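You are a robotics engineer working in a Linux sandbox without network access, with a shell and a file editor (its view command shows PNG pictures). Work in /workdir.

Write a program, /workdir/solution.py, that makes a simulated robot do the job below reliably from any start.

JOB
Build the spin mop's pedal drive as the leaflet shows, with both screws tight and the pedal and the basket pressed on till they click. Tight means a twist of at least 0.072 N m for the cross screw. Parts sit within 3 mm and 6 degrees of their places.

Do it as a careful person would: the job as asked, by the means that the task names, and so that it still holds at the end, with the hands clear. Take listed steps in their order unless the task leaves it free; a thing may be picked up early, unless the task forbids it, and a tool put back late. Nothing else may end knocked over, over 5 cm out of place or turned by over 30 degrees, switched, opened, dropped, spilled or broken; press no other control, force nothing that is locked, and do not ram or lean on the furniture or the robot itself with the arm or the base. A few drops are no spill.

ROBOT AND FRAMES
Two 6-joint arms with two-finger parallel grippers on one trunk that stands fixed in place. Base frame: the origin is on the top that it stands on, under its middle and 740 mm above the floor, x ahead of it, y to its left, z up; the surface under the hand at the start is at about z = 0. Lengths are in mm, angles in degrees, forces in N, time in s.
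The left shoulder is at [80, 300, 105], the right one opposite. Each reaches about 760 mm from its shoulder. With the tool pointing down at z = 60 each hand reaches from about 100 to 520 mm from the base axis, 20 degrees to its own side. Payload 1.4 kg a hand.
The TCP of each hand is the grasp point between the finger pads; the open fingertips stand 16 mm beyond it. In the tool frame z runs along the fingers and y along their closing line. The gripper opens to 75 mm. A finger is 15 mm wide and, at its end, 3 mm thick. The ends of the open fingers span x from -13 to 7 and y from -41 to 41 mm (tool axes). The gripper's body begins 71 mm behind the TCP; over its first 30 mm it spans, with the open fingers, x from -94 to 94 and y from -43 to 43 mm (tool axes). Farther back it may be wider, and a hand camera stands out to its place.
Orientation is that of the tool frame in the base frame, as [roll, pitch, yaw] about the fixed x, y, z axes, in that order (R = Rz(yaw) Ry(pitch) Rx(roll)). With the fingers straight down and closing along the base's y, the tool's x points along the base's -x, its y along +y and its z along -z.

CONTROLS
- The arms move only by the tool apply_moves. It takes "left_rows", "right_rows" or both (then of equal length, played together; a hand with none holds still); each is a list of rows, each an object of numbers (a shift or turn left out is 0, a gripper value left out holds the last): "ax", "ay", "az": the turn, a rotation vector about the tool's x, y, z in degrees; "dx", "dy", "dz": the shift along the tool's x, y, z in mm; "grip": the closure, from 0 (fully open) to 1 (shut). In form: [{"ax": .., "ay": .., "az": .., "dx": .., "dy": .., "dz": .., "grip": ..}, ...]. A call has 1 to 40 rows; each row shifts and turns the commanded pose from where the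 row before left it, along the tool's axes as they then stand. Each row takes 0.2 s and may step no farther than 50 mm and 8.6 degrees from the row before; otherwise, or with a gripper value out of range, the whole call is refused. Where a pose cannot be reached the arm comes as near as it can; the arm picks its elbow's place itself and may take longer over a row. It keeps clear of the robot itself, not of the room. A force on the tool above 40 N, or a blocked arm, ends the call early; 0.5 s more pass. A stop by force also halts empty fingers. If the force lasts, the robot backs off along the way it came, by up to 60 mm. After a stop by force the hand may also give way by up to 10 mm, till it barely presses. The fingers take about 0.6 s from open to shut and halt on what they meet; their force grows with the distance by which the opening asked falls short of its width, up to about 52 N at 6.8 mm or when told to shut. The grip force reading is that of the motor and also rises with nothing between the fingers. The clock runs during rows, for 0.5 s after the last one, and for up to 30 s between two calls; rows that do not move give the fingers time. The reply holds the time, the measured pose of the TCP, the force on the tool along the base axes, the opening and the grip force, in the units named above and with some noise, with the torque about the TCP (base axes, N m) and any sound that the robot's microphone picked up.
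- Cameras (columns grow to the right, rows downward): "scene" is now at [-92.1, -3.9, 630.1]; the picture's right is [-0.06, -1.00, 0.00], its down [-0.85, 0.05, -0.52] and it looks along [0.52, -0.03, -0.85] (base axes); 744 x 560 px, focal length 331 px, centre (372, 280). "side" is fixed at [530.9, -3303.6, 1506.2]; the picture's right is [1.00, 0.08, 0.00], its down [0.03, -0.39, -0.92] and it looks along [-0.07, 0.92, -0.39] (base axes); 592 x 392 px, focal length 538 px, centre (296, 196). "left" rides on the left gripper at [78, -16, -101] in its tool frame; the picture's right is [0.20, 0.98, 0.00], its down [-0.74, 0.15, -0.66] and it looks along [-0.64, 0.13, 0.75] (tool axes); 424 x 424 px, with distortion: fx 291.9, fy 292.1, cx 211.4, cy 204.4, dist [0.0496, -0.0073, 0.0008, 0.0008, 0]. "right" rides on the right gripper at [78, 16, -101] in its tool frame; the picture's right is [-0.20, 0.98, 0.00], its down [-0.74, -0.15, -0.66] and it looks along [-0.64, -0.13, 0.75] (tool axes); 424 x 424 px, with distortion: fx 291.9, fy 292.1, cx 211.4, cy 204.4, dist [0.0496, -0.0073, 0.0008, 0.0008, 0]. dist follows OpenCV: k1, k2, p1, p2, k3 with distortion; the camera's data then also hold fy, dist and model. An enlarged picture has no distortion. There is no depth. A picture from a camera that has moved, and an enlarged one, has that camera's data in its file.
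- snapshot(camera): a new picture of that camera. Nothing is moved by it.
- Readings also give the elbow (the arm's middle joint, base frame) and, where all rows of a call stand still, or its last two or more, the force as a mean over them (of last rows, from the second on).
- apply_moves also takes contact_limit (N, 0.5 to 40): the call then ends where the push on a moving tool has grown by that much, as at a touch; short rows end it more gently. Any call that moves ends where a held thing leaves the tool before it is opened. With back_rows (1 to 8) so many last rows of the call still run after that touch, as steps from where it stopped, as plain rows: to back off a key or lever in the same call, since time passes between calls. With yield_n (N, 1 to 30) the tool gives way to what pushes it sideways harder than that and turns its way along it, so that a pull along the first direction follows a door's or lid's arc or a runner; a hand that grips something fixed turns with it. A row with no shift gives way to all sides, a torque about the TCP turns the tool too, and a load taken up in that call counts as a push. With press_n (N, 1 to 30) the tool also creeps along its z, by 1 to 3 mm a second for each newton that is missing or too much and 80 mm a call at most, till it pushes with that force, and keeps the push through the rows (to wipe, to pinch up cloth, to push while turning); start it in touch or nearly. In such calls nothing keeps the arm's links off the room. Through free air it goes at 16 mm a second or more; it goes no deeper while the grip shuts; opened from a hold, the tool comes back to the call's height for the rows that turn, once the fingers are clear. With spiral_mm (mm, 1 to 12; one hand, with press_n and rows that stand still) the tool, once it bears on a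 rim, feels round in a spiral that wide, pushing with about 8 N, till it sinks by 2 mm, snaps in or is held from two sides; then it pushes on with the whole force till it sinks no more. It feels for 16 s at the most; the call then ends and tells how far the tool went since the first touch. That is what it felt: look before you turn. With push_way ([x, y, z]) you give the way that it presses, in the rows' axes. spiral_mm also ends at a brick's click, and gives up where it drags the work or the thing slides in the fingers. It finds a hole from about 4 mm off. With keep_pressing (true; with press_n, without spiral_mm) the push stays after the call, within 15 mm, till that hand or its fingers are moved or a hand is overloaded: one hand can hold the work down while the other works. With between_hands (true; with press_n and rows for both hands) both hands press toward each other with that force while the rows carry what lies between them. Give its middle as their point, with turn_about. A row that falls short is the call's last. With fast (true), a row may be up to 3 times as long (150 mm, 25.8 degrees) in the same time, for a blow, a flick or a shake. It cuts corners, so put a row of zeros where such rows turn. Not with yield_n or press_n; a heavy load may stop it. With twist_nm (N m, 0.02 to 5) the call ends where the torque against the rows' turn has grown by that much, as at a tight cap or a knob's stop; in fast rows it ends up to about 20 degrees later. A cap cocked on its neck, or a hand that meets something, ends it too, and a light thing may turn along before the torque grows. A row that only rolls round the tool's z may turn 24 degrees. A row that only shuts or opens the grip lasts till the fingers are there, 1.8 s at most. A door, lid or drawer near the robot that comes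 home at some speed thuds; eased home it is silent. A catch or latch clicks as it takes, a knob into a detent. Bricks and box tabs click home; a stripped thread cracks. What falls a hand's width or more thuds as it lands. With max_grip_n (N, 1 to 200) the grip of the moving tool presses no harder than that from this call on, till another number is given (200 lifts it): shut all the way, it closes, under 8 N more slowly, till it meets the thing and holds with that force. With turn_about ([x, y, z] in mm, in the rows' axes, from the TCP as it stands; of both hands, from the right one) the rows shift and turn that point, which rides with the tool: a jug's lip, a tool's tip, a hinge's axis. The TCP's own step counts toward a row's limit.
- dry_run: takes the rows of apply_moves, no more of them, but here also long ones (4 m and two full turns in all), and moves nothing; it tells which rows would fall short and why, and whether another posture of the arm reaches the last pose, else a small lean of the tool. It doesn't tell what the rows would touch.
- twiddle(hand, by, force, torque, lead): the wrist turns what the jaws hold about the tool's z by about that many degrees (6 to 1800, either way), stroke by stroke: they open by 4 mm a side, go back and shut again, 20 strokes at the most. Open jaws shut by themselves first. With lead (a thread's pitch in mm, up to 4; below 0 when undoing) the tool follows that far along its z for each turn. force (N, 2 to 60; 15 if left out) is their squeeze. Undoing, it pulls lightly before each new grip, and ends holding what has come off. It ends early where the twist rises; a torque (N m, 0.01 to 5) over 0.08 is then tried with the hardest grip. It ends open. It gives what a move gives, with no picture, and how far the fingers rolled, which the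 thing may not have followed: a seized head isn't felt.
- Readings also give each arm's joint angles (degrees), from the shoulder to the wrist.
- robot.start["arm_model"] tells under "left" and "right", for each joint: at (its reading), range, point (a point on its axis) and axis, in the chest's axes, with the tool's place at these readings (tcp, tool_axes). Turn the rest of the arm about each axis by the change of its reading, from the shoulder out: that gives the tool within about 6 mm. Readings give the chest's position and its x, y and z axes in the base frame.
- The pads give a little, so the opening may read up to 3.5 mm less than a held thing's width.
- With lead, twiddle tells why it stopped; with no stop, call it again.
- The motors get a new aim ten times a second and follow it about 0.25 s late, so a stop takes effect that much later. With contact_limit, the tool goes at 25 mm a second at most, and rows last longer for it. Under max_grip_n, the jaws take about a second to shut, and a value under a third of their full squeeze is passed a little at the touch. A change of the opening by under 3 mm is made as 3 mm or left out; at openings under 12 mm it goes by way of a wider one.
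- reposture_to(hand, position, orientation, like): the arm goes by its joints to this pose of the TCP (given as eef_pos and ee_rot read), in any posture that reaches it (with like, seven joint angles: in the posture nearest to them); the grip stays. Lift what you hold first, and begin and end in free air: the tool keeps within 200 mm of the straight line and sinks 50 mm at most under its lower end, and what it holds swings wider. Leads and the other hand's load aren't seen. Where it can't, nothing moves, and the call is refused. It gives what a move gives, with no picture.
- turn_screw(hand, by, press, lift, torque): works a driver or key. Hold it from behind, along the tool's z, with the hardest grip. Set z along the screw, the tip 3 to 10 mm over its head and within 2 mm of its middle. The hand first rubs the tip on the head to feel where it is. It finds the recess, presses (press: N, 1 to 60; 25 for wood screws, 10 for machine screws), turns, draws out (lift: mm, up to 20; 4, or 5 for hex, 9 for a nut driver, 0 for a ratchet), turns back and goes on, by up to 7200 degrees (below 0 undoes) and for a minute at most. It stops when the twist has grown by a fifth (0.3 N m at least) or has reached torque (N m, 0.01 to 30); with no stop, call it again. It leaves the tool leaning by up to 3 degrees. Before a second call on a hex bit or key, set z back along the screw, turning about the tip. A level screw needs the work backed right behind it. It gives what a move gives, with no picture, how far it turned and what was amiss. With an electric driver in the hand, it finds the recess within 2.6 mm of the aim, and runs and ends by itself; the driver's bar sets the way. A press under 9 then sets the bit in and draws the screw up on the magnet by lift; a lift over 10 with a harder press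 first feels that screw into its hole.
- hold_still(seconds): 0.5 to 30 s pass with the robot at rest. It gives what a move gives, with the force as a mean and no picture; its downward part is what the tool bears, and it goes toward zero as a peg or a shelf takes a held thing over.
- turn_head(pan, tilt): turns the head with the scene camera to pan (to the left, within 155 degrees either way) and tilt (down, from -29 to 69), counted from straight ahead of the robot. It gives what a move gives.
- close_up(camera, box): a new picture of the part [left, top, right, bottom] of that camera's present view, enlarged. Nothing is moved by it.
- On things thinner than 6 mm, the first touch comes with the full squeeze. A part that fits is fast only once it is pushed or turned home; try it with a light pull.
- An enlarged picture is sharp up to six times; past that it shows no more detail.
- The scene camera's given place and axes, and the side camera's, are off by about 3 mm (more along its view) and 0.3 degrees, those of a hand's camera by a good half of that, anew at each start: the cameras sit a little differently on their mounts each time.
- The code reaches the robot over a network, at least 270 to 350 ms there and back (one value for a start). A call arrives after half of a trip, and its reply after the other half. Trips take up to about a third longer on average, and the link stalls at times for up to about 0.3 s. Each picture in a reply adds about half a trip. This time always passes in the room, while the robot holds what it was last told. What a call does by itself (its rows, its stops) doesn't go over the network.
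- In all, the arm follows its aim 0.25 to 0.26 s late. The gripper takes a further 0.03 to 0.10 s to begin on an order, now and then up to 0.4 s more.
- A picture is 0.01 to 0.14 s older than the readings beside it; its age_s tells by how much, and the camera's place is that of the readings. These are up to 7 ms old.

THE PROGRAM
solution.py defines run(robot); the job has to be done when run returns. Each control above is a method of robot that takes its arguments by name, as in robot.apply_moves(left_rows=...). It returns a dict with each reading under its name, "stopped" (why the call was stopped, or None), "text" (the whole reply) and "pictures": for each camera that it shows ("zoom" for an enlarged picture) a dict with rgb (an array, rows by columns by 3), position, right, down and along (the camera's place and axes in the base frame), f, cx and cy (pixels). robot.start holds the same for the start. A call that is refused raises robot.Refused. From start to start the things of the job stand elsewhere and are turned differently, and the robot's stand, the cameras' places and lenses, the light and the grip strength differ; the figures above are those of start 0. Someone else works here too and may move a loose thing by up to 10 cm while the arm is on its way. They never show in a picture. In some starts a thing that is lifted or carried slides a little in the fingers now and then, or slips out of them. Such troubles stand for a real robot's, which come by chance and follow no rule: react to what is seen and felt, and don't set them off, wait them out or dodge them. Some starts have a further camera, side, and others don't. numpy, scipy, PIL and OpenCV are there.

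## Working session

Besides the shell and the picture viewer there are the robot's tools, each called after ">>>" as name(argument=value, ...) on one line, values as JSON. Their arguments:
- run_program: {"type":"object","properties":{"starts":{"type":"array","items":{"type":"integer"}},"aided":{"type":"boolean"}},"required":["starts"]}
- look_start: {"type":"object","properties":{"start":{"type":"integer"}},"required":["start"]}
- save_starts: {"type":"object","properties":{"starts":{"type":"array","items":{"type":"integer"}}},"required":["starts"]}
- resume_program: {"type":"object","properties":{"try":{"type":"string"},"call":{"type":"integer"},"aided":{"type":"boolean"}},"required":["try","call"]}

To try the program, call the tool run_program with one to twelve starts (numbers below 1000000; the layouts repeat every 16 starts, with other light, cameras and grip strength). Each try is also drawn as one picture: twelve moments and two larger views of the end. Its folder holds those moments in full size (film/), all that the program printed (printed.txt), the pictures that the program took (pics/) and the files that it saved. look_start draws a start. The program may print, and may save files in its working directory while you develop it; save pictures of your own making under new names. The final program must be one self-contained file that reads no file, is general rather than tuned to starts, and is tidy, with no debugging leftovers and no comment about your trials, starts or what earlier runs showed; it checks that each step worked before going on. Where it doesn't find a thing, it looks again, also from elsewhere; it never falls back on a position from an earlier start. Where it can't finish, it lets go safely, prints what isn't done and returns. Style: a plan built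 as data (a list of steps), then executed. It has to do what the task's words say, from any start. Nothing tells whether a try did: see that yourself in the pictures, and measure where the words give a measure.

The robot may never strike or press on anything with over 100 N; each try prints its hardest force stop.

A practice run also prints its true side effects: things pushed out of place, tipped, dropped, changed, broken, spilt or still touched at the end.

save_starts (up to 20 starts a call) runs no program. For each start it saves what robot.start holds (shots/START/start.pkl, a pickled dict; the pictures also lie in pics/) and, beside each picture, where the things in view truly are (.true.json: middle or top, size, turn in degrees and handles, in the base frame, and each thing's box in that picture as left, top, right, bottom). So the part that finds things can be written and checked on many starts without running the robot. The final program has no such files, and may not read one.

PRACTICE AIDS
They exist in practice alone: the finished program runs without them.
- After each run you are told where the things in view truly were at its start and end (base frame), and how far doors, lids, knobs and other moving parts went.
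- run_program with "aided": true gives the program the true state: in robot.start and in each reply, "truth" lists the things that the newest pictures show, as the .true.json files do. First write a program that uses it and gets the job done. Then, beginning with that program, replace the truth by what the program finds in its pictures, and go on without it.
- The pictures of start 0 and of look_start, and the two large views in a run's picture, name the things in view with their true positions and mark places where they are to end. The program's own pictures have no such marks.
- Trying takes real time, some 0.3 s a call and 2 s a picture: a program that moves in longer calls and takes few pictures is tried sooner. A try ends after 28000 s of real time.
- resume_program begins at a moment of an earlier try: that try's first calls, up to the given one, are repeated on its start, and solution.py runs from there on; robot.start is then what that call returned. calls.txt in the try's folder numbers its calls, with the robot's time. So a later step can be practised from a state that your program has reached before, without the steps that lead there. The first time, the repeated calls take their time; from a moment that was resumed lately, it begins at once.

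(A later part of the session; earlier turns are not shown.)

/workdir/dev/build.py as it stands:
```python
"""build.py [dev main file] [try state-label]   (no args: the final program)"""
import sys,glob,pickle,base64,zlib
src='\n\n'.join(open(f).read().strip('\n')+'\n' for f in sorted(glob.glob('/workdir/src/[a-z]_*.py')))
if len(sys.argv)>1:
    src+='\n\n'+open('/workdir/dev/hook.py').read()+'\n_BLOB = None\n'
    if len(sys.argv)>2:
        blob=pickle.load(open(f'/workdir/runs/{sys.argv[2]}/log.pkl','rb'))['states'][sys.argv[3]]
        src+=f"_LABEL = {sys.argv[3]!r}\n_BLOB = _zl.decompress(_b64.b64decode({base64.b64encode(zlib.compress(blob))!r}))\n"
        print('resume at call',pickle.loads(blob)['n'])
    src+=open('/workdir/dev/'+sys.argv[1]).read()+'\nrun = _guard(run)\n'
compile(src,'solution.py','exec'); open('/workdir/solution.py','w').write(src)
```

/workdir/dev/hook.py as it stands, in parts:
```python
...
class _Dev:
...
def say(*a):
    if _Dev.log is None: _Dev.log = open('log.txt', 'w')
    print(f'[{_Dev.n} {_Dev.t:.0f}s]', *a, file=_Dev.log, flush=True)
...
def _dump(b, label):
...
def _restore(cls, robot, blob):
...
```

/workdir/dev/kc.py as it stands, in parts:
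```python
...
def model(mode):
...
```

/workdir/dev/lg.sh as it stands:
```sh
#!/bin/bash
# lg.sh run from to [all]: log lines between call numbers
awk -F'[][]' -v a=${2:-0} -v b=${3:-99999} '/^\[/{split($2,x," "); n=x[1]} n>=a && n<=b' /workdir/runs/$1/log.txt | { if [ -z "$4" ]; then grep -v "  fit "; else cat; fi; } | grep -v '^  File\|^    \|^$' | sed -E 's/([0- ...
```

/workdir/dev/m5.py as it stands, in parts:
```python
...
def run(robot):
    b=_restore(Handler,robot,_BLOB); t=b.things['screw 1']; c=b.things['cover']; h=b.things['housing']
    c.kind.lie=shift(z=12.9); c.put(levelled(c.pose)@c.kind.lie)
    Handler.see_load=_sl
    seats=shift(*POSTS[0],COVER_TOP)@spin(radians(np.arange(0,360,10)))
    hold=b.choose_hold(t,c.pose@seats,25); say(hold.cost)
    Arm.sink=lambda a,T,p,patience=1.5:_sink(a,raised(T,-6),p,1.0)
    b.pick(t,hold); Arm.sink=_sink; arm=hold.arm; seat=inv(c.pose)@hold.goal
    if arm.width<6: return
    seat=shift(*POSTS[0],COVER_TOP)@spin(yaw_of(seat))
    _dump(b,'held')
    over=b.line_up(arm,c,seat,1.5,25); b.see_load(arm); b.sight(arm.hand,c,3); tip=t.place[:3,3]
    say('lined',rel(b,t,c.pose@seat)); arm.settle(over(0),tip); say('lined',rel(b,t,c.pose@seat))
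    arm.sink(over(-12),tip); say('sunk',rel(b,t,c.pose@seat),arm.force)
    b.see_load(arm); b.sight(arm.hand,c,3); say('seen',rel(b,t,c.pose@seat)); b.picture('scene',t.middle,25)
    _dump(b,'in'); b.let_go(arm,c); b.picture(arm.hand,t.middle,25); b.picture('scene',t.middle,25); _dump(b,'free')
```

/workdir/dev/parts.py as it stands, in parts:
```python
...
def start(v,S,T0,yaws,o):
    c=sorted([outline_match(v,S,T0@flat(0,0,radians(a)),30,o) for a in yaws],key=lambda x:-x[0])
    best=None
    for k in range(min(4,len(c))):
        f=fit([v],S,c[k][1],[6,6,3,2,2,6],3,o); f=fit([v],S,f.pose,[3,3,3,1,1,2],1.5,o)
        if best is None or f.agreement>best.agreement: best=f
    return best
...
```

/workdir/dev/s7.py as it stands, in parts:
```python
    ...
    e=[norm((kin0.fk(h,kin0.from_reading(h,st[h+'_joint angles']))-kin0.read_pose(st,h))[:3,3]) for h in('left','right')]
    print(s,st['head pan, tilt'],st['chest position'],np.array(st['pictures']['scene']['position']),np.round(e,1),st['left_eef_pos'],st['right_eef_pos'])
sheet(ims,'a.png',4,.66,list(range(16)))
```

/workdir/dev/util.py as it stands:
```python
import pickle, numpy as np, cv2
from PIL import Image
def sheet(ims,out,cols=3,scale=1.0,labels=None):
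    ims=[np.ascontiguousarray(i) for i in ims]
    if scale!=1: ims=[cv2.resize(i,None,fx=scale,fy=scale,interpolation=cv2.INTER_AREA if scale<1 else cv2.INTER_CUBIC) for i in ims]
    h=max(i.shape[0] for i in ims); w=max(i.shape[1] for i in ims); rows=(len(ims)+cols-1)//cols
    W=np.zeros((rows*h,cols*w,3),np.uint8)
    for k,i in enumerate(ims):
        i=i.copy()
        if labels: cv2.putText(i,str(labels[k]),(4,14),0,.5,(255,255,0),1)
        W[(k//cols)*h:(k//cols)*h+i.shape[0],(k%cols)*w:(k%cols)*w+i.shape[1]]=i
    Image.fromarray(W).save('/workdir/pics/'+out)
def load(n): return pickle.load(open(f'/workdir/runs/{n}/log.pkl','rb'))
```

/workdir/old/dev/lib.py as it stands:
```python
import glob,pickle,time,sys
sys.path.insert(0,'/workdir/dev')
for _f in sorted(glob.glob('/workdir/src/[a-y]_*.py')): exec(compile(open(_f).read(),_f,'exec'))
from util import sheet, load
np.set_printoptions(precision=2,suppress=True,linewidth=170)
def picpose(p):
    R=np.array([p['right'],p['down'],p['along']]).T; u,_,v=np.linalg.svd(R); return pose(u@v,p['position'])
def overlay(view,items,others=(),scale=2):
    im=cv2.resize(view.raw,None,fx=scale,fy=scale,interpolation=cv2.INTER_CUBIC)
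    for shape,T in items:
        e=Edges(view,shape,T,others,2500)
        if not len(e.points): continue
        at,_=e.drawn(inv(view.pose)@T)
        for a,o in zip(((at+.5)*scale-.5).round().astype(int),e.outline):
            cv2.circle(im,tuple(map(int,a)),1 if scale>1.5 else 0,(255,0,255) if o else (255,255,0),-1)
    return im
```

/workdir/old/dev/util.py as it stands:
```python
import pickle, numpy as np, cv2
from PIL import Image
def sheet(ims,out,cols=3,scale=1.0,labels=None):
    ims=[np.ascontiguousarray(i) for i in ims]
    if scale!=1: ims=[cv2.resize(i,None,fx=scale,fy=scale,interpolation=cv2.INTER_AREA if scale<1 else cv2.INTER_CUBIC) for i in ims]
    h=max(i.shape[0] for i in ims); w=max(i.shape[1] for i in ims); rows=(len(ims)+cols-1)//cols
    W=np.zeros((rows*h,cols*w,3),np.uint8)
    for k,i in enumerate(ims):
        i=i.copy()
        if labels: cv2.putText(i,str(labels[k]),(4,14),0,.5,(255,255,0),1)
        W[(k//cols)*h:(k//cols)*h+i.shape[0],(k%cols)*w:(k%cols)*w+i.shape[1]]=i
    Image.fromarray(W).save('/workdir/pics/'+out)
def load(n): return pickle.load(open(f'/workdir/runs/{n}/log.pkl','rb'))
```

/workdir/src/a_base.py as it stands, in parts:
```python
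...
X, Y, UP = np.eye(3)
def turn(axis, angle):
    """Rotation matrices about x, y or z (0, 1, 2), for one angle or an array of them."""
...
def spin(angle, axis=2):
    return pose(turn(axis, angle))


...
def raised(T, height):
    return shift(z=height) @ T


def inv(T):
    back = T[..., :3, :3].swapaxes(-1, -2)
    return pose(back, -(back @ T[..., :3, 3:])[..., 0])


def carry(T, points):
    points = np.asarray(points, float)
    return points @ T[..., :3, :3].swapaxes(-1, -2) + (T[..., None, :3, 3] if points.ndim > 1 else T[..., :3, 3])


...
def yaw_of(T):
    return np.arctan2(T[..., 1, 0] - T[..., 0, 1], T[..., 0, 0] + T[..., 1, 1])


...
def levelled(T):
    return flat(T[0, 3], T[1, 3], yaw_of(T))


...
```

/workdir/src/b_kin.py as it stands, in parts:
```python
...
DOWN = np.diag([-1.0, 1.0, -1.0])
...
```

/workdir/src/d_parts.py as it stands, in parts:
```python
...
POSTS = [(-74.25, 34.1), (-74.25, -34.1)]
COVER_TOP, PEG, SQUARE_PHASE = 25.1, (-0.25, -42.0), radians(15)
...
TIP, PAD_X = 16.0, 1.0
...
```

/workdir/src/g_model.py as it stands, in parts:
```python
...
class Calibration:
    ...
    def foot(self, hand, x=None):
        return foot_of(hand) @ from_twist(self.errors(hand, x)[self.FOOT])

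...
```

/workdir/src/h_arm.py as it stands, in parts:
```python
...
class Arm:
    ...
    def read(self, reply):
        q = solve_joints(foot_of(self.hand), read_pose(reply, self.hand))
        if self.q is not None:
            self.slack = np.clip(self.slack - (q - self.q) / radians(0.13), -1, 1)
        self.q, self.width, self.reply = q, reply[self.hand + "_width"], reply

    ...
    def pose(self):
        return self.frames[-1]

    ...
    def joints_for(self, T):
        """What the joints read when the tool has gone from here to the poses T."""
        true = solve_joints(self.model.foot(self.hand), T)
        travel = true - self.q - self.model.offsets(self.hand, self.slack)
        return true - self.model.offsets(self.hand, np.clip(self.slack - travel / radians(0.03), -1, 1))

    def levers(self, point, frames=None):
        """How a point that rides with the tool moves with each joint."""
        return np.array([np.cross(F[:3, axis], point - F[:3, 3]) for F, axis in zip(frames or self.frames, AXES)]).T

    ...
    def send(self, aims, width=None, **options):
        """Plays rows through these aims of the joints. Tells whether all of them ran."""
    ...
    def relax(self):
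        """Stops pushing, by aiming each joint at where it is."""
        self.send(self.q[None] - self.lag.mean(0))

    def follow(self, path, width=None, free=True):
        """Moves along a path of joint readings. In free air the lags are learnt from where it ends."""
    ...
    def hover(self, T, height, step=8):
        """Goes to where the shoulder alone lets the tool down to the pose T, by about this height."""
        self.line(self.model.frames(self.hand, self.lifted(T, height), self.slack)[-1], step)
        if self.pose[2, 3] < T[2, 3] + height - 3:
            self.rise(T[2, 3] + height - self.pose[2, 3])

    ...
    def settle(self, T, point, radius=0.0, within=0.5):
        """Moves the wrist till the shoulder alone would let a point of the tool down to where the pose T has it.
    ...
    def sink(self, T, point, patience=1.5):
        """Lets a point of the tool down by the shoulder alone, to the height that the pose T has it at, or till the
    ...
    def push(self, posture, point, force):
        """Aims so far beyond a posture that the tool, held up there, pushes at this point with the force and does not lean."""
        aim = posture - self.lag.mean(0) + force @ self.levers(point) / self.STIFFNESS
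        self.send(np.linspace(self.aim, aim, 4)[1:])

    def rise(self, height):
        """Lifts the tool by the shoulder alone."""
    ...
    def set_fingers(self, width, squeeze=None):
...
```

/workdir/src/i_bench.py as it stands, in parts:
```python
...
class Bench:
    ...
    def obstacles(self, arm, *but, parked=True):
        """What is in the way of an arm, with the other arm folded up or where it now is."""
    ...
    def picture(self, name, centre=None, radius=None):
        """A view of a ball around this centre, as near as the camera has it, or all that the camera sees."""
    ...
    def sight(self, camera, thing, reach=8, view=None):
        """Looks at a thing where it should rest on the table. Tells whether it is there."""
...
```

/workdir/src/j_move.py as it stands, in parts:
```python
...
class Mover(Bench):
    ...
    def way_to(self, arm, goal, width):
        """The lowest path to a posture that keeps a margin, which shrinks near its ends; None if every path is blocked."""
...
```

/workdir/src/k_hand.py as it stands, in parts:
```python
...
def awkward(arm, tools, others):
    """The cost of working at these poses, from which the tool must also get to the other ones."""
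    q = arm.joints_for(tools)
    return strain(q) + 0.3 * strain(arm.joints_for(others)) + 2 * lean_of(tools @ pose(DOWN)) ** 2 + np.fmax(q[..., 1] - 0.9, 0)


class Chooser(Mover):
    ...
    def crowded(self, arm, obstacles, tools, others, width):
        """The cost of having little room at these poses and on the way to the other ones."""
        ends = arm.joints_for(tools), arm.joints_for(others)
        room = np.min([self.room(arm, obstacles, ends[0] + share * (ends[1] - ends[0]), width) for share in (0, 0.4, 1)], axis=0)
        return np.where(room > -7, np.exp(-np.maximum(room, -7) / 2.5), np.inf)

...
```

```bash
cd /workdir && cat > dev/m10.py <<'EOF'
def tru(b,cam):
    t=b.things['screw 1']; b.picture(cam,t.middle,25)
    T={t['name']:t for t in _Dev.truth[-1][1] if t['name']=='gear cover' or t['name']=='cross screw' and t['centre'][2]>20}
    return (T['cross screw']['yaw']-T['gear cover']['yaw'])%360,T['gear cover']['yaw'],T['cross screw']['centre']
def twist(arm):
    m=[]
    for k in range(4): arm.send(arm.aim[None]); m.append(arm.reply[arm.hand+'_wrist_torque'][2])
    return round(np.mean(m)*1000)
def run(robot):
    b=_restore(Builder,robot,_BLOB); t=b.things['screw 1']; c=b.things['cover']; h=b.things['housing']
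    arm=b.arms['right']; tip=np.array([PAD_X,0,TIP])
    at=carry(c.pose,[*POSTS[0],COVER_TOP])
    out=at-b.model.foot(arm.hand)[:3,3]
    tools=pose(turn(2,np.arctan2(out[1],out[0])+radians(np.arange(30,-96,-5)))@DOWN,at)@pose(at=-tip)
    arm.follow(arm.joints_for(raised(tools[::-1],14)))
    b.sight(arm.hand,c,8)
    at=carry(c.pose,[*POSTS[0],COVER_TOP]); T=pose(tools[0][:3,:3],at)@pose(at=-tip)
    arm.settle(T,tip,within=1.0); s=arm.sink(raised(T,-5),tip,1.0)-5; arm.relax()
    arm.set_fingers(0,30)
    P=arm.pose; a=0; y0=tru(b,'right')[1]
    def go(da,F):
        nonlocal a
        q=arm.joints_for(pose(at=at)@spin(-radians(a+np.linspace(0,da,4)[1:]))@pose(at=-at)@P); a+=da
        arm.send(q-arm.lag.mean(0)+(-F*UP)@arm.levers(at)/arm.STIFFNESS); m=twist(arm); r=tru(b,'right')
        say('a',a,'F',F,'Mz',m,'rel,cover',r,arm.force,'tool',degrees(yaw_of(arm.pose@inv(P))).round(1),arm.width,arm.reply['right_grip_force']); return r[1]
    for k in range(16):
        if abs(go(3,0)-y0)>3: break
    for F in (10,20): go(0.01,F); go(2,F); go(2,F); go(2,F)
    go(-3,0)
    _dump(b,'seated')
    left=b.arms['left']; best=(np.inf,)
    ob=b.obstacles(left,c,h,parked=False)
    for x,y in ((72,35),(72,-32),(35,35),(35,-32)):
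        yaw,tilt=radians(list(product(range(0,360,15),range(-45,46,15)))).T
        tools=c.pose@pose(turn(2,yaw)@turn(1,tilt)@DOWN,[x,y,COVER_TOP])@pose(at=-tip)
        cost=awkward(left,tools,raised(tools,30)); can=np.isfinite(cost)
        cost[can]+=b.crowded(left,ob,tools[can],raised(tools[can],30),0)*20
        if cost.min()<best[0]: best=(cost.min(),tools[cost.argmin()])
    say('hold',best[0]); T=best[1]
    left.follow(b.way_to(left,left.joints_for(raised(T,30)),20),0); left.hover(T,10); left.sink(raised(T,-5),tip,1.0); left.push(left.q,carry(left.pose,tip),-10*UP)
    say(left.force)
    for k in range(24): go(1 if k<14 else 3,0)
EOF
python dev/build.py m10.py 030_start16 's2'
```

```text
resume at call 634
```

>>> resume_program(try="030_start16", call=634, aided=true)

```text
start 16: the program ran to its end; ended at 1325 s after 255 calls; force stops 0; side effects: wj md cover is still touched; wj md screw1 is still touched; picture: runs/031_start16/film.png
truly, at the start (base frame, mm): gear housing middle [406.0, -62.0, 18.0], turned -104.0 degrees; toothed bar middle [83.0, 128.0, 10.0], turned 140.0 degrees; return spring middle [401.0, 127.0, 12.0], turned 106.0 degrees; yellow gear middle [336.0, -227.0, 15.0], turned -73.0 degrees; red spindle middle [394.0, -335.0, 32.0], turned -108.0 degrees; white gear middle [275.0, 192.0, 15.0], turned 54.0 degrees; gear cover middle [410.0, 322.0, 19.0], turned 103.0 degrees; spin basket middle [543.0, -256.0, 31.0], turned 88.0 degrees; pedal middle [361.0, -454.0, 8.0], turned -17.0 degrees; screw block middle [249.0, -336.0, 6.0], turned -90.0 degrees; spring rest middle [401.0, 126.0, 5.0], turned -74.0 degrees; leaflet middle [615.0, 150.0, 133.0], turned -90.0 degrees; cross screwdriver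 middle [200.0, -60.0, 15.0], turned -121.0 degrees
truly, at the end (base frame, mm): gear housing middle [341.0, -87.0, 18.0], turned 66.0 degrees; red spindle middle [337.0, -20.0, 37.0], turned -49.0 degrees; gear cover middle [314.0, -75.0, 32.0], turned 66.0 degrees; cross screw middle [181.0, -196.0, 3.0], turned -71.0 degrees; cross screw middle [253.0, -129.0, 34.0], turned -48.0 degrees; spin basket middle [543.0, -256.0, 31.0], turned 88.0 degrees; pedal middle [361.0, -454.0, 8.0], turned -17.0 degrees; cross screwdriver middle [200.0, -60.0, 15.0], turned -121.0 degrees; spring rest middle [401.0, 127.0, 5.0], turned -74.0 degrees; screw block middle [249.0, -336.0, 6.0], turned -90.0 degrees; leaflet middle [615.0, 150.0, 133.0], turned -90.0 degrees
```

```bash
cd /workdir && dev/lg.sh 031_start16 0 9999 | grep -v "STATE\|settled" | sed -E 's/\.0([],])/\1/g'
```

```text
[655 1083s] a 3 F 0 Mz 38 rel,cover (279, 69, [253, -130, 34]) [-1.9 -1.8 -0.4] tool -1.8 7.6 36.6
[661 1090s] a 6 F 0 Mz 57 rel,cover (276, 69, [252, -130, 34]) [-3.1 -0.8 -0.8] tool -4.6 7.6 37.1
[667 1096s] a 9 F 0 Mz 28 rel,cover (273, 69, [253, -130, 34]) [-3.6 -1.4 -0.6] tool -7.7 7.6 37.5
[673 1102s] a 12 F 0 Mz 62 rel,cover (272, 68, [252, -129, 34]) [-1.3 -1.3 0.6] tool -10.5 7.6 37.2
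[679 1108s] a 15 F 0 Mz 55 rel,cover (270, 67, [253, -129, 34]) [-2.9 -2.5 -0.1] tool -13.7 7.6 37.0
[685 1114s] a 18 F 0 Mz 55 rel,cover (269, 66, [252, -129, 34]) [-0.7 0.6 -0.3] tool -16.7 7.6 36.9
[691 1120s] a 18.01 F 10 Mz 53 rel,cover (269, 66, [252, -129, 34]) [-3.4 -2.1 6.1] tool -17.0 7.6 37.0
[697 1126s] a 20.01 F 10 Mz 22 rel,cover (269, 66, [252, -129, 34]) [-0.3 -0.9 7.1] tool -19.1 7.6 37.0
[703 1132s] a 22.01 F 10 Mz 40 rel,cover (269, 66, [252, -129, 34]) [-2.8 -1. 7.5] tool -20.7 7.6 37.8
[709 1138s] a 24.01 F 10 Mz 42 rel,cover (269, 66, [252, -129, 34]) [-0.6 0. 7. ] tool -22.9 7.6 37.4
[715 1144s] a 24.02 F 20 Mz 22 rel,cover (269, 66, [252, -129, 34]) [-1. -0.1 16.2] tool -23.1 7.6 36.9
[721 1150s] a 26.02 F 20 Mz 22 rel,cover (269, 66, [252, -129, 34]) [-2.8 -1.2 17.1] tool -24.8 7.6 37.3
[727 1156s] a 28.02 F 20 Mz 30 rel,cover (269, 66, [252, -129, 34]) [-2. -1. 17.2] tool -26.6 7.2 36.7
[733 1162s] a 30.02 F 20 Mz 20 rel,cover (269, 66, [252, -129, 34]) [-0.3 0. 17.6] tool -28.7 7.2 36.7
[739 1168s] a 27.02 F 0 Mz -45 rel,cover (269, 67, [254, -131, 34]) [ 0.3 1.2 -0.6] tool -27.0 7.2 35.9
[739 1168s] hold 1.75
[745 1178s] [ 1. -2.7 9.6]
[751 1184s] a 28.02 F 0 Mz 48 rel,cover (270, 67, [255, -132, 34]) [-0.7 -0.1 -0.4] tool -27.3 7.2 36.0
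[757 1190s] a 29.02 F 0 Mz 48 rel,cover (270, 67, [254, -132, 34]) [ 0.6 0.8 -0.9] tool -28.0 7.2 35.8
[763 1196s] a 30.02 F 0 Mz 65 rel,cover (269, 67, [254, -132, 34]) [-0.6 0.5 -0.9] tool -28.5 7.6 36.6
[769 1202s] a 31.02 F 0 Mz 62 rel,cover (269, 67, [254, -131, 34]) [-0.9 -0.5 -1.6] tool -29.5 7.6 36.5
[775 1208s] a 32.02 F 0 Mz 75 rel,cover (268, 67, [254, -131, 34]) [-0.7 -0.9 -2.9] tool -30.9 7.6 36.9
[781 1214s] a 33.02 F 0 Mz 88 rel,cover (268, 67, [254, -131, 34]) [ 0. 2. -1.3] tool -31.7 7.2 36.5
[787 1221s] a 34.02 F 0 Mz 80 rel,cover (268, 67, [254, -131, 34]) [0.3 0.4 0.4] tool -32.5 7.2 36.8
[793 1227s] a 35.02 F 0 Mz 90 rel,cover (267, 67, [254, -131, 34]) [1.1 1.6 0.3] tool -33.7 7.6 36.5
[799 1233s] a 36.02 F 0 Mz 88 rel,cover (267, 67, [254, -131, 34]) [ 0.4 0.9 -0.3] tool -34.6 7.6 36.5
[805 1239s] a 37.02 F 0 Mz 53 rel,cover (266, 67, [254, -131, 34]) [ 1.1 0.1 -0.9] tool -35.4 7.6 36.9
[811 1245s] a 38.02 F 0 Mz 98 rel,cover (265, 67, [254, -131, 34]) [-0.2 0.1 -1.7] tool -36.4 7.6 36.9
[817 1251s] a 39.02 F 0 Mz 78 rel,cover (265, 67, [254, -131, 34]) [-0.4 0.8 -2.6] tool -37.2 7.6 36.5
[823 1257s] a 40.02 F 0 Mz 82 rel,cover (264, 67, [254, -131, 34]) [ 0.3 1.6 -0.1] tool -38.4 7.6 37.1
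[829 1263s] a 41.02 F 0 Mz 82 rel,cover (264, 66, [253, -130, 34]) [-1. 0. -1.8] tool -39.3 7.6 36.1
[835 1269s] a 44.02 F 0 Mz 60 rel,cover (261, 66, [253, -130, 34]) [1.7 2.4 0.4] tool -42.6 7.6 37.2
[841 1276s] a 47.02 F 0 Mz 92 rel,cover (259, 66, [253, -130, 34]) [ 1.1 1.1 -2. ] tool -45.3 7.6 37.6
[847 1282s] a 50.02 F 0 Mz 70 rel,cover (257, 66, [253, -130, 34]) [1.3 1.4 0. ] tool -48.3 7.6 37.2
[853 1288s] a 53.02 F 0 Mz 88 rel,cover (255, 66, [253, -130, 34]) [ 2.3 2.7 -0.7] tool -51.6 7.6 36.6
[859 1294s] a 56.02 F 0 Mz 78 rel,cover (253, 66, [253, -130, 34]) [0.6 2.1 0.4] tool -54.4 7.6 37.7
[865 1300s] a 59.02 F 0 Mz 92 rel,cover (251, 66, [253, -130, 34]) [ 2.3 1.9 -0.5] tool -57.2 7.6 37.4
[871 1306s] a 62.02 F 0 Mz 118 rel,cover (249, 66, [253, -130, 34]) [1.6 2.1 1.2] tool -60.5 7.6 37.4
[877 1312s] a 65.02 F 0 Mz 83 rel,cover (248, 66, [253, -129, 34]) [ 1.3 1.7 -0.4] tool -63.2 7.2 36.6
[883 1318s] a 68.02 F 0 Mz 75 rel,cover (247, 66, [253, -129, 34]) [1.7 2.5 0.1] tool -66.4 7.6 36.5
[889 1324s] a 71.02 F 0 Mz 78 rel,cover (246, 66, [253, -129, 34]) [ 1.4 2.1 -0.1] tool -69.6 7.6 36.9
[889 1324s] cpu 2.10
```

```bash
cd /workdir && python - <<'EOF'
s=open('dev/m10.py').read()
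i=s.index("    out=at-"); j=s.index("    left=b.arms['left']"); k=s.index("    for k in range(24)")
s=s[:i]+s[j:k]+'''    _dump(b,'held')
    at=carry(arm.pose,tip); P=arm.pose; arm.set_fingers(0,200); limit=0.03
    for k in range(36):
        if arm.q[5]<radians(-85):
            arm.relax(); arm.set_fingers(20); arm.rise(8)
            arm.follow(arm.joints_for(pose(at=at)@spin(radians(np.arange(5,171,5)))@pose(at=-at)@arm.pose)); b.sight('right',c,6)
            at=carry(c.pose,[*POSTS[0],COVER_TOP]); T=pose(levelled(arm.pose@pose(DOWN))[:3,:3]@DOWN,at)@pose(at=-tip)
            arm.hover(T,8); arm.settle(T,tip,within=.6); arm.sink(raised(T,-5),tip,1.0); arm.relax(); arm.set_fingers(0,200); P=arm.pose; say('regrip',arm.width)
        q=arm.joints_for(pose(at=at)@spin(-radians(np.arange(1,21)*1.0))@pose(at=-at)@arm.pose)
        ok=arm.send(q-arm.lag.mean(0),twist_nm=limit); m=arm.reply['right_wrist_torque'][2]
        say('limit',limit,ok,'Mz',m,'rel,cover',tru(b,'right'),arm.force,'tool',degrees(yaw_of(arm.pose@inv(P))).round(1),(carry(arm.pose,tip)-at).round(1),arm.width,arm.reply['right_grip_force'])
        if not ok: limit+=0.02
    _dump(b,'end')
'''
open('dev/m11.py','w').write(s)
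EOF
python dev/build.py m11.py 031_start16 'seated'
```

```text
resume at call 739
```

>>> resume_program(try="031_start16", call=739, aided=true)

```text
start 16: the program ran to its end; ended at 1253 s after 30 calls; force stops 0; side effects: none; picture: runs/032_start16/film.png
truly, at the start (base frame, mm): gear housing middle [406.0, -62.0, 18.0], turned -104.0 degrees; toothed bar middle [83.0, 128.0, 10.0], turned 140.0 degrees; return spring middle [401.0, 127.0, 12.0], turned 106.0 degrees; yellow gear middle [336.0, -227.0, 15.0], turned -73.0 degrees; red spindle middle [394.0, -335.0, 32.0], turned -108.0 degrees; white gear middle [275.0, 192.0, 15.0], turned 54.0 degrees; gear cover middle [410.0, 322.0, 19.0], turned 103.0 degrees; spin basket middle [543.0, -256.0, 31.0], turned 88.0 degrees; pedal middle [361.0, -454.0, 8.0], turned -17.0 degrees; screw block middle [249.0, -336.0, 6.0], turned -90.0 degrees; spring rest middle [401.0, 126.0, 5.0], turned -74.0 degrees; leaflet middle [615.0, 150.0, 133.0], turned -90.0 degrees; cross screwdriver middle [200.0, -60.0, 15.0], turned -121.0 degrees
truly, at the end (base frame, mm): gear housing middle [326.0, -198.0, 18.0], turned -14.0 degrees; toothed bar middle [274.0, -201.0, 15.0], turned -14.0 degrees; red spindle middle [391.0, -182.0, 37.0], turned -128.0 degrees; gear cover middle [333.0, -170.0, 32.0], turned -14.0 degrees; cross screw middle [181.0, -196.0, 3.0], turned -71.0 degrees; cross screw middle [269.0, -119.0, 34.0], turned -124.0 degrees; pedal middle [361.0, -454.0, 8.0], turned -17.0 degrees; cross screwdriver middle [200.0, -60.0, 15.0], turned -121.0 degrees; spring rest middle [401.0, 127.0, 5.0], turned -74.0 degrees; screw block middle [249.0, -336.0, 6.0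], turned -90.0 degrees; leaflet middle [615.0, 150.0, 133.0], turned -90.0 degrees
<run_path>.Trouble: the right arm was stopped: out of reach
```

```bash
cd /workdir && dev/lg.sh 032_start16 0 9999 | grep -v "STATE\|settled" | sed -E 's/\.0([],])/\1/g'; grep reply runs/032_start16/log.txt | cut -c1-500 | head -3;  cd dev; python v.py 032_start16 r748 r752 r760 r764
```

```text
[739 0s] hold 1.75
[745 1179s] [ 0.4 -1.4 9.7]
[747 1183s] reply apply_moves {'stopped': 'stopped in row 7 (right hand): the torque grew by the amount asked; the commanded pose is now the measured one', 'stopped in row 7 (right hand)': 'the torque
[748 1183s] limit 0.03 False Mz 0.06 rel,cover (268, 67, [254, -132, 34]) [ 0. 0.3 -0.1] tool -4.6 [ 0.1 -0.5 0.1] 7.2 36.5
[750 1186s] reply apply_moves {'stopped': 'stopped in row 3 (right hand): the torque grew by the amount asked; the commanded pose is now the measured one', 'stopped in row 3 (right hand)': 'the torque
[751 1186s] limit 0.05 False Mz 0.03 rel,cover (268, 67, [254, -131, 34]) [-0.3 -0.4 0. ] tool -5.8 [-0.4 0.1 0.1] 7.6 36.8
[753 1196s] reply apply_moves {'stopped': 'stopped in row 20 (right hand): the torque grew by the amount asked; the commanded pose is now the measured one', 'stopped in row 20 (right hand)': 'the torq
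[754 1196s] limit 0.07 False Mz -0.02 rel,cover (263, 57, [254, -128, 34]) [-0.3 0.5 -0.8] tool -23.4 [0.5 2.9 0.2] 7.6 37.4
[757 1206s] limit 0.09 True Mz 0.07 rel,cover (260, 43, [255, -124, 34]) [3.3 1.7 0.1] tool -42.5 [2.1 5.8 0.4] 7.6 37.1
[759 1215s] limit 0.09 True Mz 0.09 rel,cover (257, 28, [257, -122, 34]) [2.5 2.3 1. ] tool -62.0 [4.1 8.1 0. ] 7.6 37.7
[761 1224s] limit 0.09 True Mz 0.14 rel,cover (254, 13, [260, -120, 34]) [3.2 2.3 1.3] tool -81.2 [ 7.6 10. 0.4] 7.6 37.4
[763 1233s] limit 0.09 True Mz 0.11 rel,cover (252, -3, [264, -119, 34]) [2.4 0.8 1.2] tool -100.8 [11.8 10.2 0.1] 7.6 37.2
[765 1241s] limit 0.09 True Mz 0.1 rel,cover (250, -15, [271, -119, 34]) [2.2 1. 1.2] tool -120.9 [17.5 10.6 0.2] 7.6 37.3
[769 1253s] reply apply_moves {'right hand out of reach, approached as far as the arm can': 'row 34 (row 34: the arm would meet the other arm; short by 1.0 mm and 5.0 degrees)'}
[769 1253s] Traceback (most recent call last):
<run_path>.Trouble: the right arm was stopped: out of reach
[769 1253s] cpu 0.69
[747 1183s]   reply apply_moves {'stopped': 'stopped in row 7 (right hand): the torque grew by the amount asked; the commanded pose is now the measured one', 'stopped in row 7 (right hand)': 'the torque grew by the amount asked; the commanded pose is now the measured one'}
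[750 1186s]   reply apply_moves {'stopped': 'stopped in row 3 (right hand): the torque grew by the amount asked; the commanded pose is now the measured one', 'stopped in row 3 (right hand)': 'the torque grew by the amount asked; the commanded pose is now the measured one'}
[753 1196s]   reply apply_moves {'stopped': 'stopped in row 20 (right hand): the torque grew by the amount asked; the commanded pose is now the measured one', 'stopped in row 20 (right hand)': 'the torque grew by the amount asked; the commanded pose is now the measured one'}
```

View /workdir/runs/032_start16/film.png

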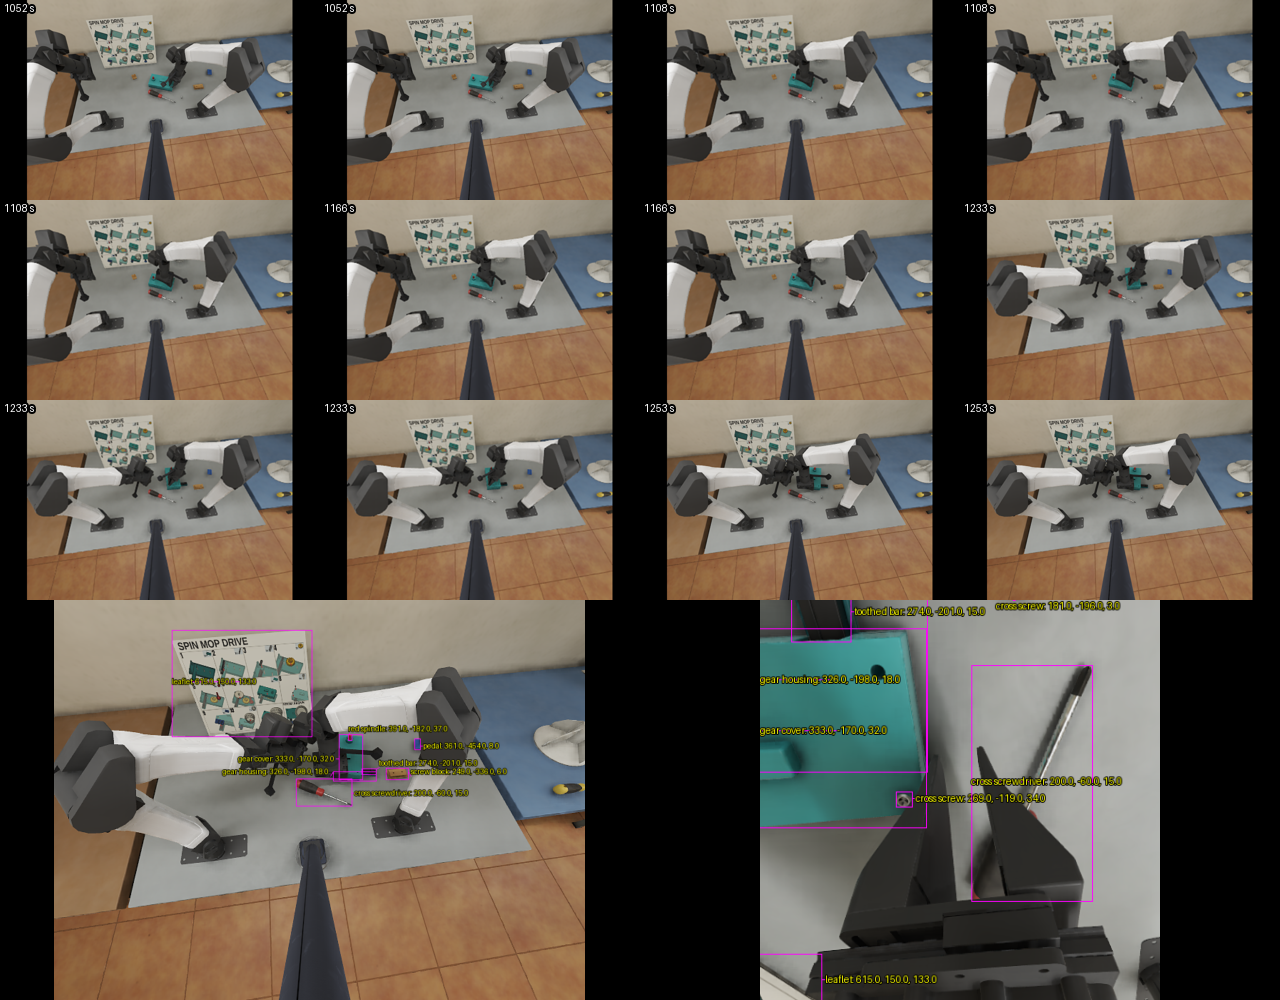

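```bash
cd /workdir/dev && python - <<'EOF'
from lib import *
for n,name,k,r in load('032_start16')['calls'][4:13]: print(n,name,r['left_contact_force'],r['left_eef_pos'])
s=open('m11.py').read()
k=s.index("    at=carry(arm.pose,tip); P=")
s=s[:k]+'''    at=carry(arm.pose,tip); P=arm.pose; arm.set_fingers(0,200)
    for k in range(12):
        q=arm.joints_for(pose(at=at)@spin(-radians(10*k+np.arange(1,5)*2.5))@pose(at=-at)@P)
        ok=arm.send(q-arm.lag.mean(0)); m=arm.reply['right_wrist_torque'][2]
        say(ok,'Mz',m,'lag',degrees(arm.q-arm.aim),'rel,cover',tru(b,'right'),arm.force,'tool',degrees(yaw_of(arm.pose@inv(P))).round(1),(carry(arm.pose,tip)-at).round(1),arm.width,arm.reply['right_grip_force'])
    _dump(b,'end')
'''
open('m11.py','w').write(s)
EOF
cd ..; python dev/build.py m11.py 031_start16 'seated'
```

```text
744 apply_moves [-2.1, 2.4, 4.3] [293.8, 8.3, 61.1]
745 apply_moves [0.4, -1.4, 9.7] [293.3, 9.4, 59.0]
746 apply_moves [-0.4, -0.3, 9.9] [293.3, 9.4, 59.1]
747 apply_moves [-0.2, 0.8, 0.0] [296.8, 4.7, 64.6]
749 reposture_to [-1.0, -0.3, -0.1] [295.5, 6.6, 62.9]
750 apply_moves [0.0, -0.8, 0.2] [295.7, 6.2, 63.3]
752 reposture_to [-0.3, -0.4, -0.1] [295.7, 6.2, 63.3]
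753 apply_moves [-0.4, 0.5, -0.6] [295.7, 6.2, 63.2]
755 reposture_to [-1.3, 1.2, 0.0] [295.7, 6.2, 63.3]
resume at call 739
```

>>> resume_program(try="031_start16", call=739, aided=true)

```text
start 16: the program ran to its end; ended at 1205 s after 31 calls; force stops 0; side effects: wj md cover is still touched; wj md screw1 is still touched; picture: runs/033_start16/film.png
truly, at the start (base frame, mm): gear housing middle [406.0, -62.0, 18.0], turned -104.0 degrees; toothed bar middle [83.0, 128.0, 10.0], turned 140.0 degrees; return spring middle [401.0, 127.0, 12.0], turned 106.0 degrees; yellow gear middle [336.0, -227.0, 15.0], turned -73.0 degrees; red spindle middle [394.0, -335.0, 32.0], turned -108.0 degrees; white gear middle [275.0, 192.0, 15.0], turned 54.0 degrees; gear cover middle [410.0, 322.0, 19.0], turned 103.0 degrees; spin basket middle [543.0, -256.0, 31.0], turned 88.0 degrees; pedal middle [361.0, -454.0, 8.0], turned -17.0 degrees; screw block middle [249.0, -336.0, 6.0], turned -90.0 degrees; spring rest middle [401.0, 126.0, 5.0], turned -74.0 degrees; leaflet middle [615.0, 150.0, 133.0], turned -90.0 degrees; cross screwdriver middle [200.0, -60.0, 15.0], turned -121.0 degrees
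truly, at the end (base frame, mm): gear housing middle [340.0, -87.0, 18.0], turned 66.0 degrees; toothed bar middle [334.0, -139.0, 15.0], turned 66.0 degrees; red spindle middle [336.0, -20.0, 37.0], turned -48.0 degrees; gear cover middle [314.0, -76.0, 32.0], turned 66.0 degrees; cross screw middle [181.0, -196.0, 3.0], turned -71.0 degrees; cross screw middle [253.0, -130.0, 34.0], turned -50.0 degrees; spin basket middle [543.0, -256.0, 31.0], turned 88.0 degrees; pedal middle [361.0, -454.0, 8.0], turned -17.0 degrees; cross screwdriver middle [200.0, -60.0, 15.0], turned -121.0 degrees; spring rest middle [401.0, 127.0, 5.0], turned -74.0 degrees; screw block middle [249.0, -336.0, 6.0], turned -90.0 degrees; leaflet middle [615.0, 150.0, 133.0], turned -90.0 degrees
```

```bash
cd /workdir && dev/lg.sh 033_start16 0 9999 | grep -v "STATE\|settled" | sed -E 's/\.0([],])/\1/g'
```

```text
[739 0s] hold 1.75
[745 1179s] [ 0.6 -1. 8.6]
[748 1181s] True Mz 0.14 lag [ 0.6 0.66 -0.59 0.24 -0.92 1.21] rel,cover (266, 67, [254, -131, 34]) [1.9 1. 0.5] tool -8.4 [ 0.8 -0.3 0.1] 7.6 36.7
[750 1184s] True Mz 0.11 lag [ 0.68 1.21 -1.16 0.74 -1.01 1.43] rel,cover (258, 67, [254, -131, 34]) [-0.4 -0.8 0.3] tool -18.1 [ 1. -0.4 -0.1] 7.6 37.3
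[752 1186s] True Mz 0.1 lag [ 0.58 1.27 -1.29 0.73 -0.82 1.61] rel,cover (251, 67, [254, -131, 34]) [ 1.7 1. -0.1] tool -28.0 [ 1.3 -0.2 -0.1] 7.6 37.1
[754 1188s] True Mz 0.07 lag [ 0.64 1.11 -1.25 0.64 -0.97 1.33] rel,cover (248, 67, [254, -131, 34]) [ 3.3 2.7 -0.5] tool -38.2 [ 1.4 -0. 0.2] 7.6 37.0
[756 1190s] True Mz 0.06 lag [ 0.46 1.01 -1.16 0.44 -0.85 1.27] rel,cover (247, 67, [254, -131, 34]) [3.3 3.3 0.6] tool -48.5 [ 2. -0.2 0.2] 7.6 36.4
[758 1192s] True Mz 0.04 lag [ 0.53 1.26 -1.46 0.88 -1.05 0.79] rel,cover (247, 67, [254, -131, 34]) [2.7 1.3 0.1] tool -58.9 [ 1.6 -0.4 0.3] 7.6 37.0
[760 1194s] True Mz 0.11 lag [ 0.42 1.13 -1.24 0.55 -0.89 1.33] rel,cover (246, 67, [254, -131, 34]) [2.5 1.7 1.1] tool -68.5 [ 1.7 -0.6 0. ] 7.2 36.1
[762 1196s] True Mz 0.12 lag [ 0.44 1.17 -1.33 0.67 -0.89 1.44] rel,cover (246, 66, [253, -130, 34]) [1.4 1.2 0.4] tool -78.4 [ 1.5 -0.6 0.2] 7.6 37.4
[764 1198s] True Mz 0.08 lag [ 0.5 1.32 -1.48 0.91 -0.97 1.4 ] rel,cover (245, 66, [253, -130, 34]) [1.8 0.9 1.6] tool -88.3 [ 0.9 -0.6 0.2] 7.6 38.2
[766 1201s] True Mz 0.1 lag [ 0.46 1.03 -1.11 0.59 -0.8 1.52] rel,cover (244, 66, [253, -130, 34]) [1.6 0.3 1.6] tool -98.3 [ 0.3 -0.3 0.1] 7.6 38.5
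[768 1203s] True Mz 0.1 lag [ 0.16 1.17 -1.11 0.6 -0.39 1.54] rel,cover (244, 66, [253, -130, 34]) [2.1 1.4 0.1] tool -108.6 [ 0.4 -0.3 -0. ] 7.6 37.0
[770 1205s] True Mz 0.05 lag [-0.17 1.08 -0.94 0.61 0.09 1.54] rel,cover (244, 66, [253, -130, 34]) [1.8 0.5 0.7] tool -118.9 [-0.1 -0.7 0. ] 7.2 36.8
[770 1205s] cpu 0.49
```

```bash
cd /workdir/dev && python - <<'EOF'
from lib import *
for run in ('027_start16','027_start22','027_start23','027_start30'):
    sq={}; out=[]
    last={}
    for n,name,k,r in load(run)['calls']:
        h=k.get('hand')
        if not h: continue
        sq[h]=k.get('max_grip_n',sq.get(h))
        g=r[h+'_grip_force']
        if g>3 and last.get(h,0)<3: out.append((h[0],sq[h],r[h+'_width'],g))
        last[h]=g
    print(run,out)
import pickle
S=pickle.load(open('/workdir/shots/0/start.pkl','rb')); print([ (j['range'],j['at']) for j in S['arm_model']['left']['joints']] if 'joints' in S['arm_model']['left'] else S['arm_model']['left'])
EOF
```

```text
027_start16 [('r', 52, 4.9, 52.1), ('r', 30, 16.0, 30.8), ('l', 15, 10.3, 23.3), ('r', 30, 14.8, 30.0), ('r', 30, 11.8, 29.3), ('l', 30, 14.8, 30.4), ('l', 40, 15.6, 33.6), ('r', 45, 7.6, 43.5)]
027_start22 [('l', None, 0.0, 42.4), ('r', None, 0.0, 39.9), ('l', 30, 16.0, 27.7), ('r', 30, 16.4, 26.1), ('r', 30, 16.4, 27.8)]
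027_start23 [('r', 52, 4.8, 59.1), ('l', 30, 16.1, 28.7), ('l', 15, 10.4, 13.4), ('r', 30, 14.8, 28.0), ('r', 30, 12.2, 22.9), ('l', 30, 14.6, 29.7), ('l', 40, 15.4, 37.6)]
027_start30 [('l', 52, 5.0, 58.3), ('l', 30, 16.1, 28.1), ('l', 15, 10.2, 12.2)]
{'at': [0.46, 25.53, 0.0, 72.91, 82.39, 89.71, 0.54], 'range': [[-148.0, 173.0], [-88.0, 118.0], [0.0, 0.0], [2.0, 175.0], [-88.0, 88.0], [2.0, 178.0], [-118.0, 118.0]], 'point': [[60.0, 300.0, -40.9], [80.0, 299.8, 0.0], [80.0, 299.8, 0.0], [193.8, 298.9, 238.3], [444.9, 296.9, 261.6], [483.4, 296.6, 187.1], [443.3, 296.7, 152.4]], 'axis': [[0.0, 0.0, -1.0], [0.0081, 1.0, 0.0], [0.0, 0.0, 0.0], [0.0081, 1.0, 0.0], [0.0081, 1.0, 0.0], [0.9999, -0.0081, -0.0145], [0.0146, 0.0049, 0.9999]], 'slides': [False, False, False, False, False, False, False], 'tcp': [397.4, 296.0, 22.0], 'tool_axes': [[-0.9999, -0.0013, 0.0146], [-0.0014, 1.0, -0.0049], [-0.0146, -0.0049, -0.9999]]}
```

```bash
cd /workdir/dev && python - <<'EOF'
s=open('m11.py').read()
k=s.index("    left=b.arms['left']")
s=s[:k]+'''    tip0=tip
    for x,high,speed in ((1,0,2.5),(1,0,7.5),(1,1.3,2.5),(4,0,2.5),(-1.5,0,2.5)):
        tip=np.array([x,0,TIP]); at=carry(arm.pose,tip)
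        arm.relax(); arm.set_fingers(22); arm.rise(8); arm.aim=None; arm.lag=radians([[-0.22, -0.43, -0.3, -0.19, -0.37, -0.28], [0.22, 0.65, 0.35, 0.21, 0.33, 0.3]])
        arm.follow(arm.joints_for(pose(at=at)@spin(np.linspace(0,radians(-10)-arm.q[5],20))@pose(at=-at)@arm.pose)); b.sight('right',c,6)
        at=carry(c.pose,[*POSTS[0],COVER_TOP]); T=pose(levelled(arm.pose@pose(DOWN))[:3,:3]@DOWN,at)@pose(at=-tip)
        arm.hover(T,8); arm.settle(T,tip,within=.6); arm.sink(raised(T,high-.8 if high else -5),tip,1.0); arm.relax(); arm.set_fingers(0,200); P=arm.pose
        say('regrip',x,high,speed,arm.width,carry(inv(T)@arm.pose,tip)-tip,tru(b,'right'))
        for k in range(int(20/speed)):
            q=arm.joints_for(pose(at=at)@spin(-radians((4*k+np.arange(1,5))*speed))@pose(at=-at)@P)
            ok=arm.send(q-arm.lag.mean(0)); m=arm.reply['right_wrist_torque'][2]
            say(ok,'Mz',m,'lag',degrees(arm.q-arm.aim)[5].round(2),'rel,cover',tru(b,'right')[:2],arm.force,'tool',degrees(yaw_of(arm.pose@inv(P))).round(1),(carry(arm.pose,tip)-at).round(1),arm.width,arm.reply['right_grip_force'])
    _dump(b,'end')
'''
open('m12.py','w').write(s)
EOF
cd ..; python dev/build.py m12.py 033_start16 'end'
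```

```text
resume at call 770
```

>>> resume_program(try="033_start16", call=770, aided=true)

```text
start 16: the program ran to its end; ended at 1388 s after 144 calls; force stops 0; side effects: wj md cover is still touched; picture: runs/034_start16/film.png
truly, at the start (base frame, mm): gear housing middle [406.0, -62.0, 18.0], turned -104.0 degrees; toothed bar middle [83.0, 128.0, 10.0], turned 140.0 degrees; return spring middle [401.0, 127.0, 12.0], turned 106.0 degrees; yellow gear middle [336.0, -227.0, 15.0], turned -73.0 degrees; red spindle middle [394.0, -335.0, 32.0], turned -108.0 degrees; white gear middle [275.0, 192.0, 15.0], turned 54.0 degrees; gear cover middle [410.0, 322.0, 19.0], turned 103.0 degrees; spin basket middle [543.0, -256.0, 31.0], turned 88.0 degrees; pedal middle [361.0, -454.0, 8.0], turned -17.0 degrees; screw block middle [249.0, -336.0, 6.0], turned -90.0 degrees; spring rest middle [401.0, 126.0, 5.0], turned -74.0 degrees; leaflet middle [615.0, 150.0, 133.0], turned -90.0 degrees; cross screwdriver middle [200.0, -60.0, 15.0], turned -121.0 degrees
truly, at the end (base frame, mm): gear housing middle [340.0, -87.0, 18.0], turned 66.0 degrees; toothed bar middle [334.0, -138.0, 15.0], turned 66.0 degrees; red spindle middle [336.0, -20.0, 37.0], turned -49.0 degrees; gear cover middle [314.0, -75.0, 32.0], turned 66.0 degrees; cross screw middle [181.0, -196.0, 3.0], turned -71.0 degrees; cross screw middle [253.0, -129.0, 34.0], turned -53.0 degrees; spin basket middle [543.0, -256.0, 31.0], turned 88.0 degrees; pedal middle [361.0, -454.0, 8.0], turned -17.0 degrees; cross screwdriver middle [200.0, -60.0, 15.0], turned -121.0 degrees; spring rest middle [401.0, 127.0, 5.0], turned -74.0 degrees; screw block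 middle [249.0, -336.0, 6.0], turned -90.0 degrees; leaflet middle [615.0, 150.0, 133.0], turned -90.0 degrees
```

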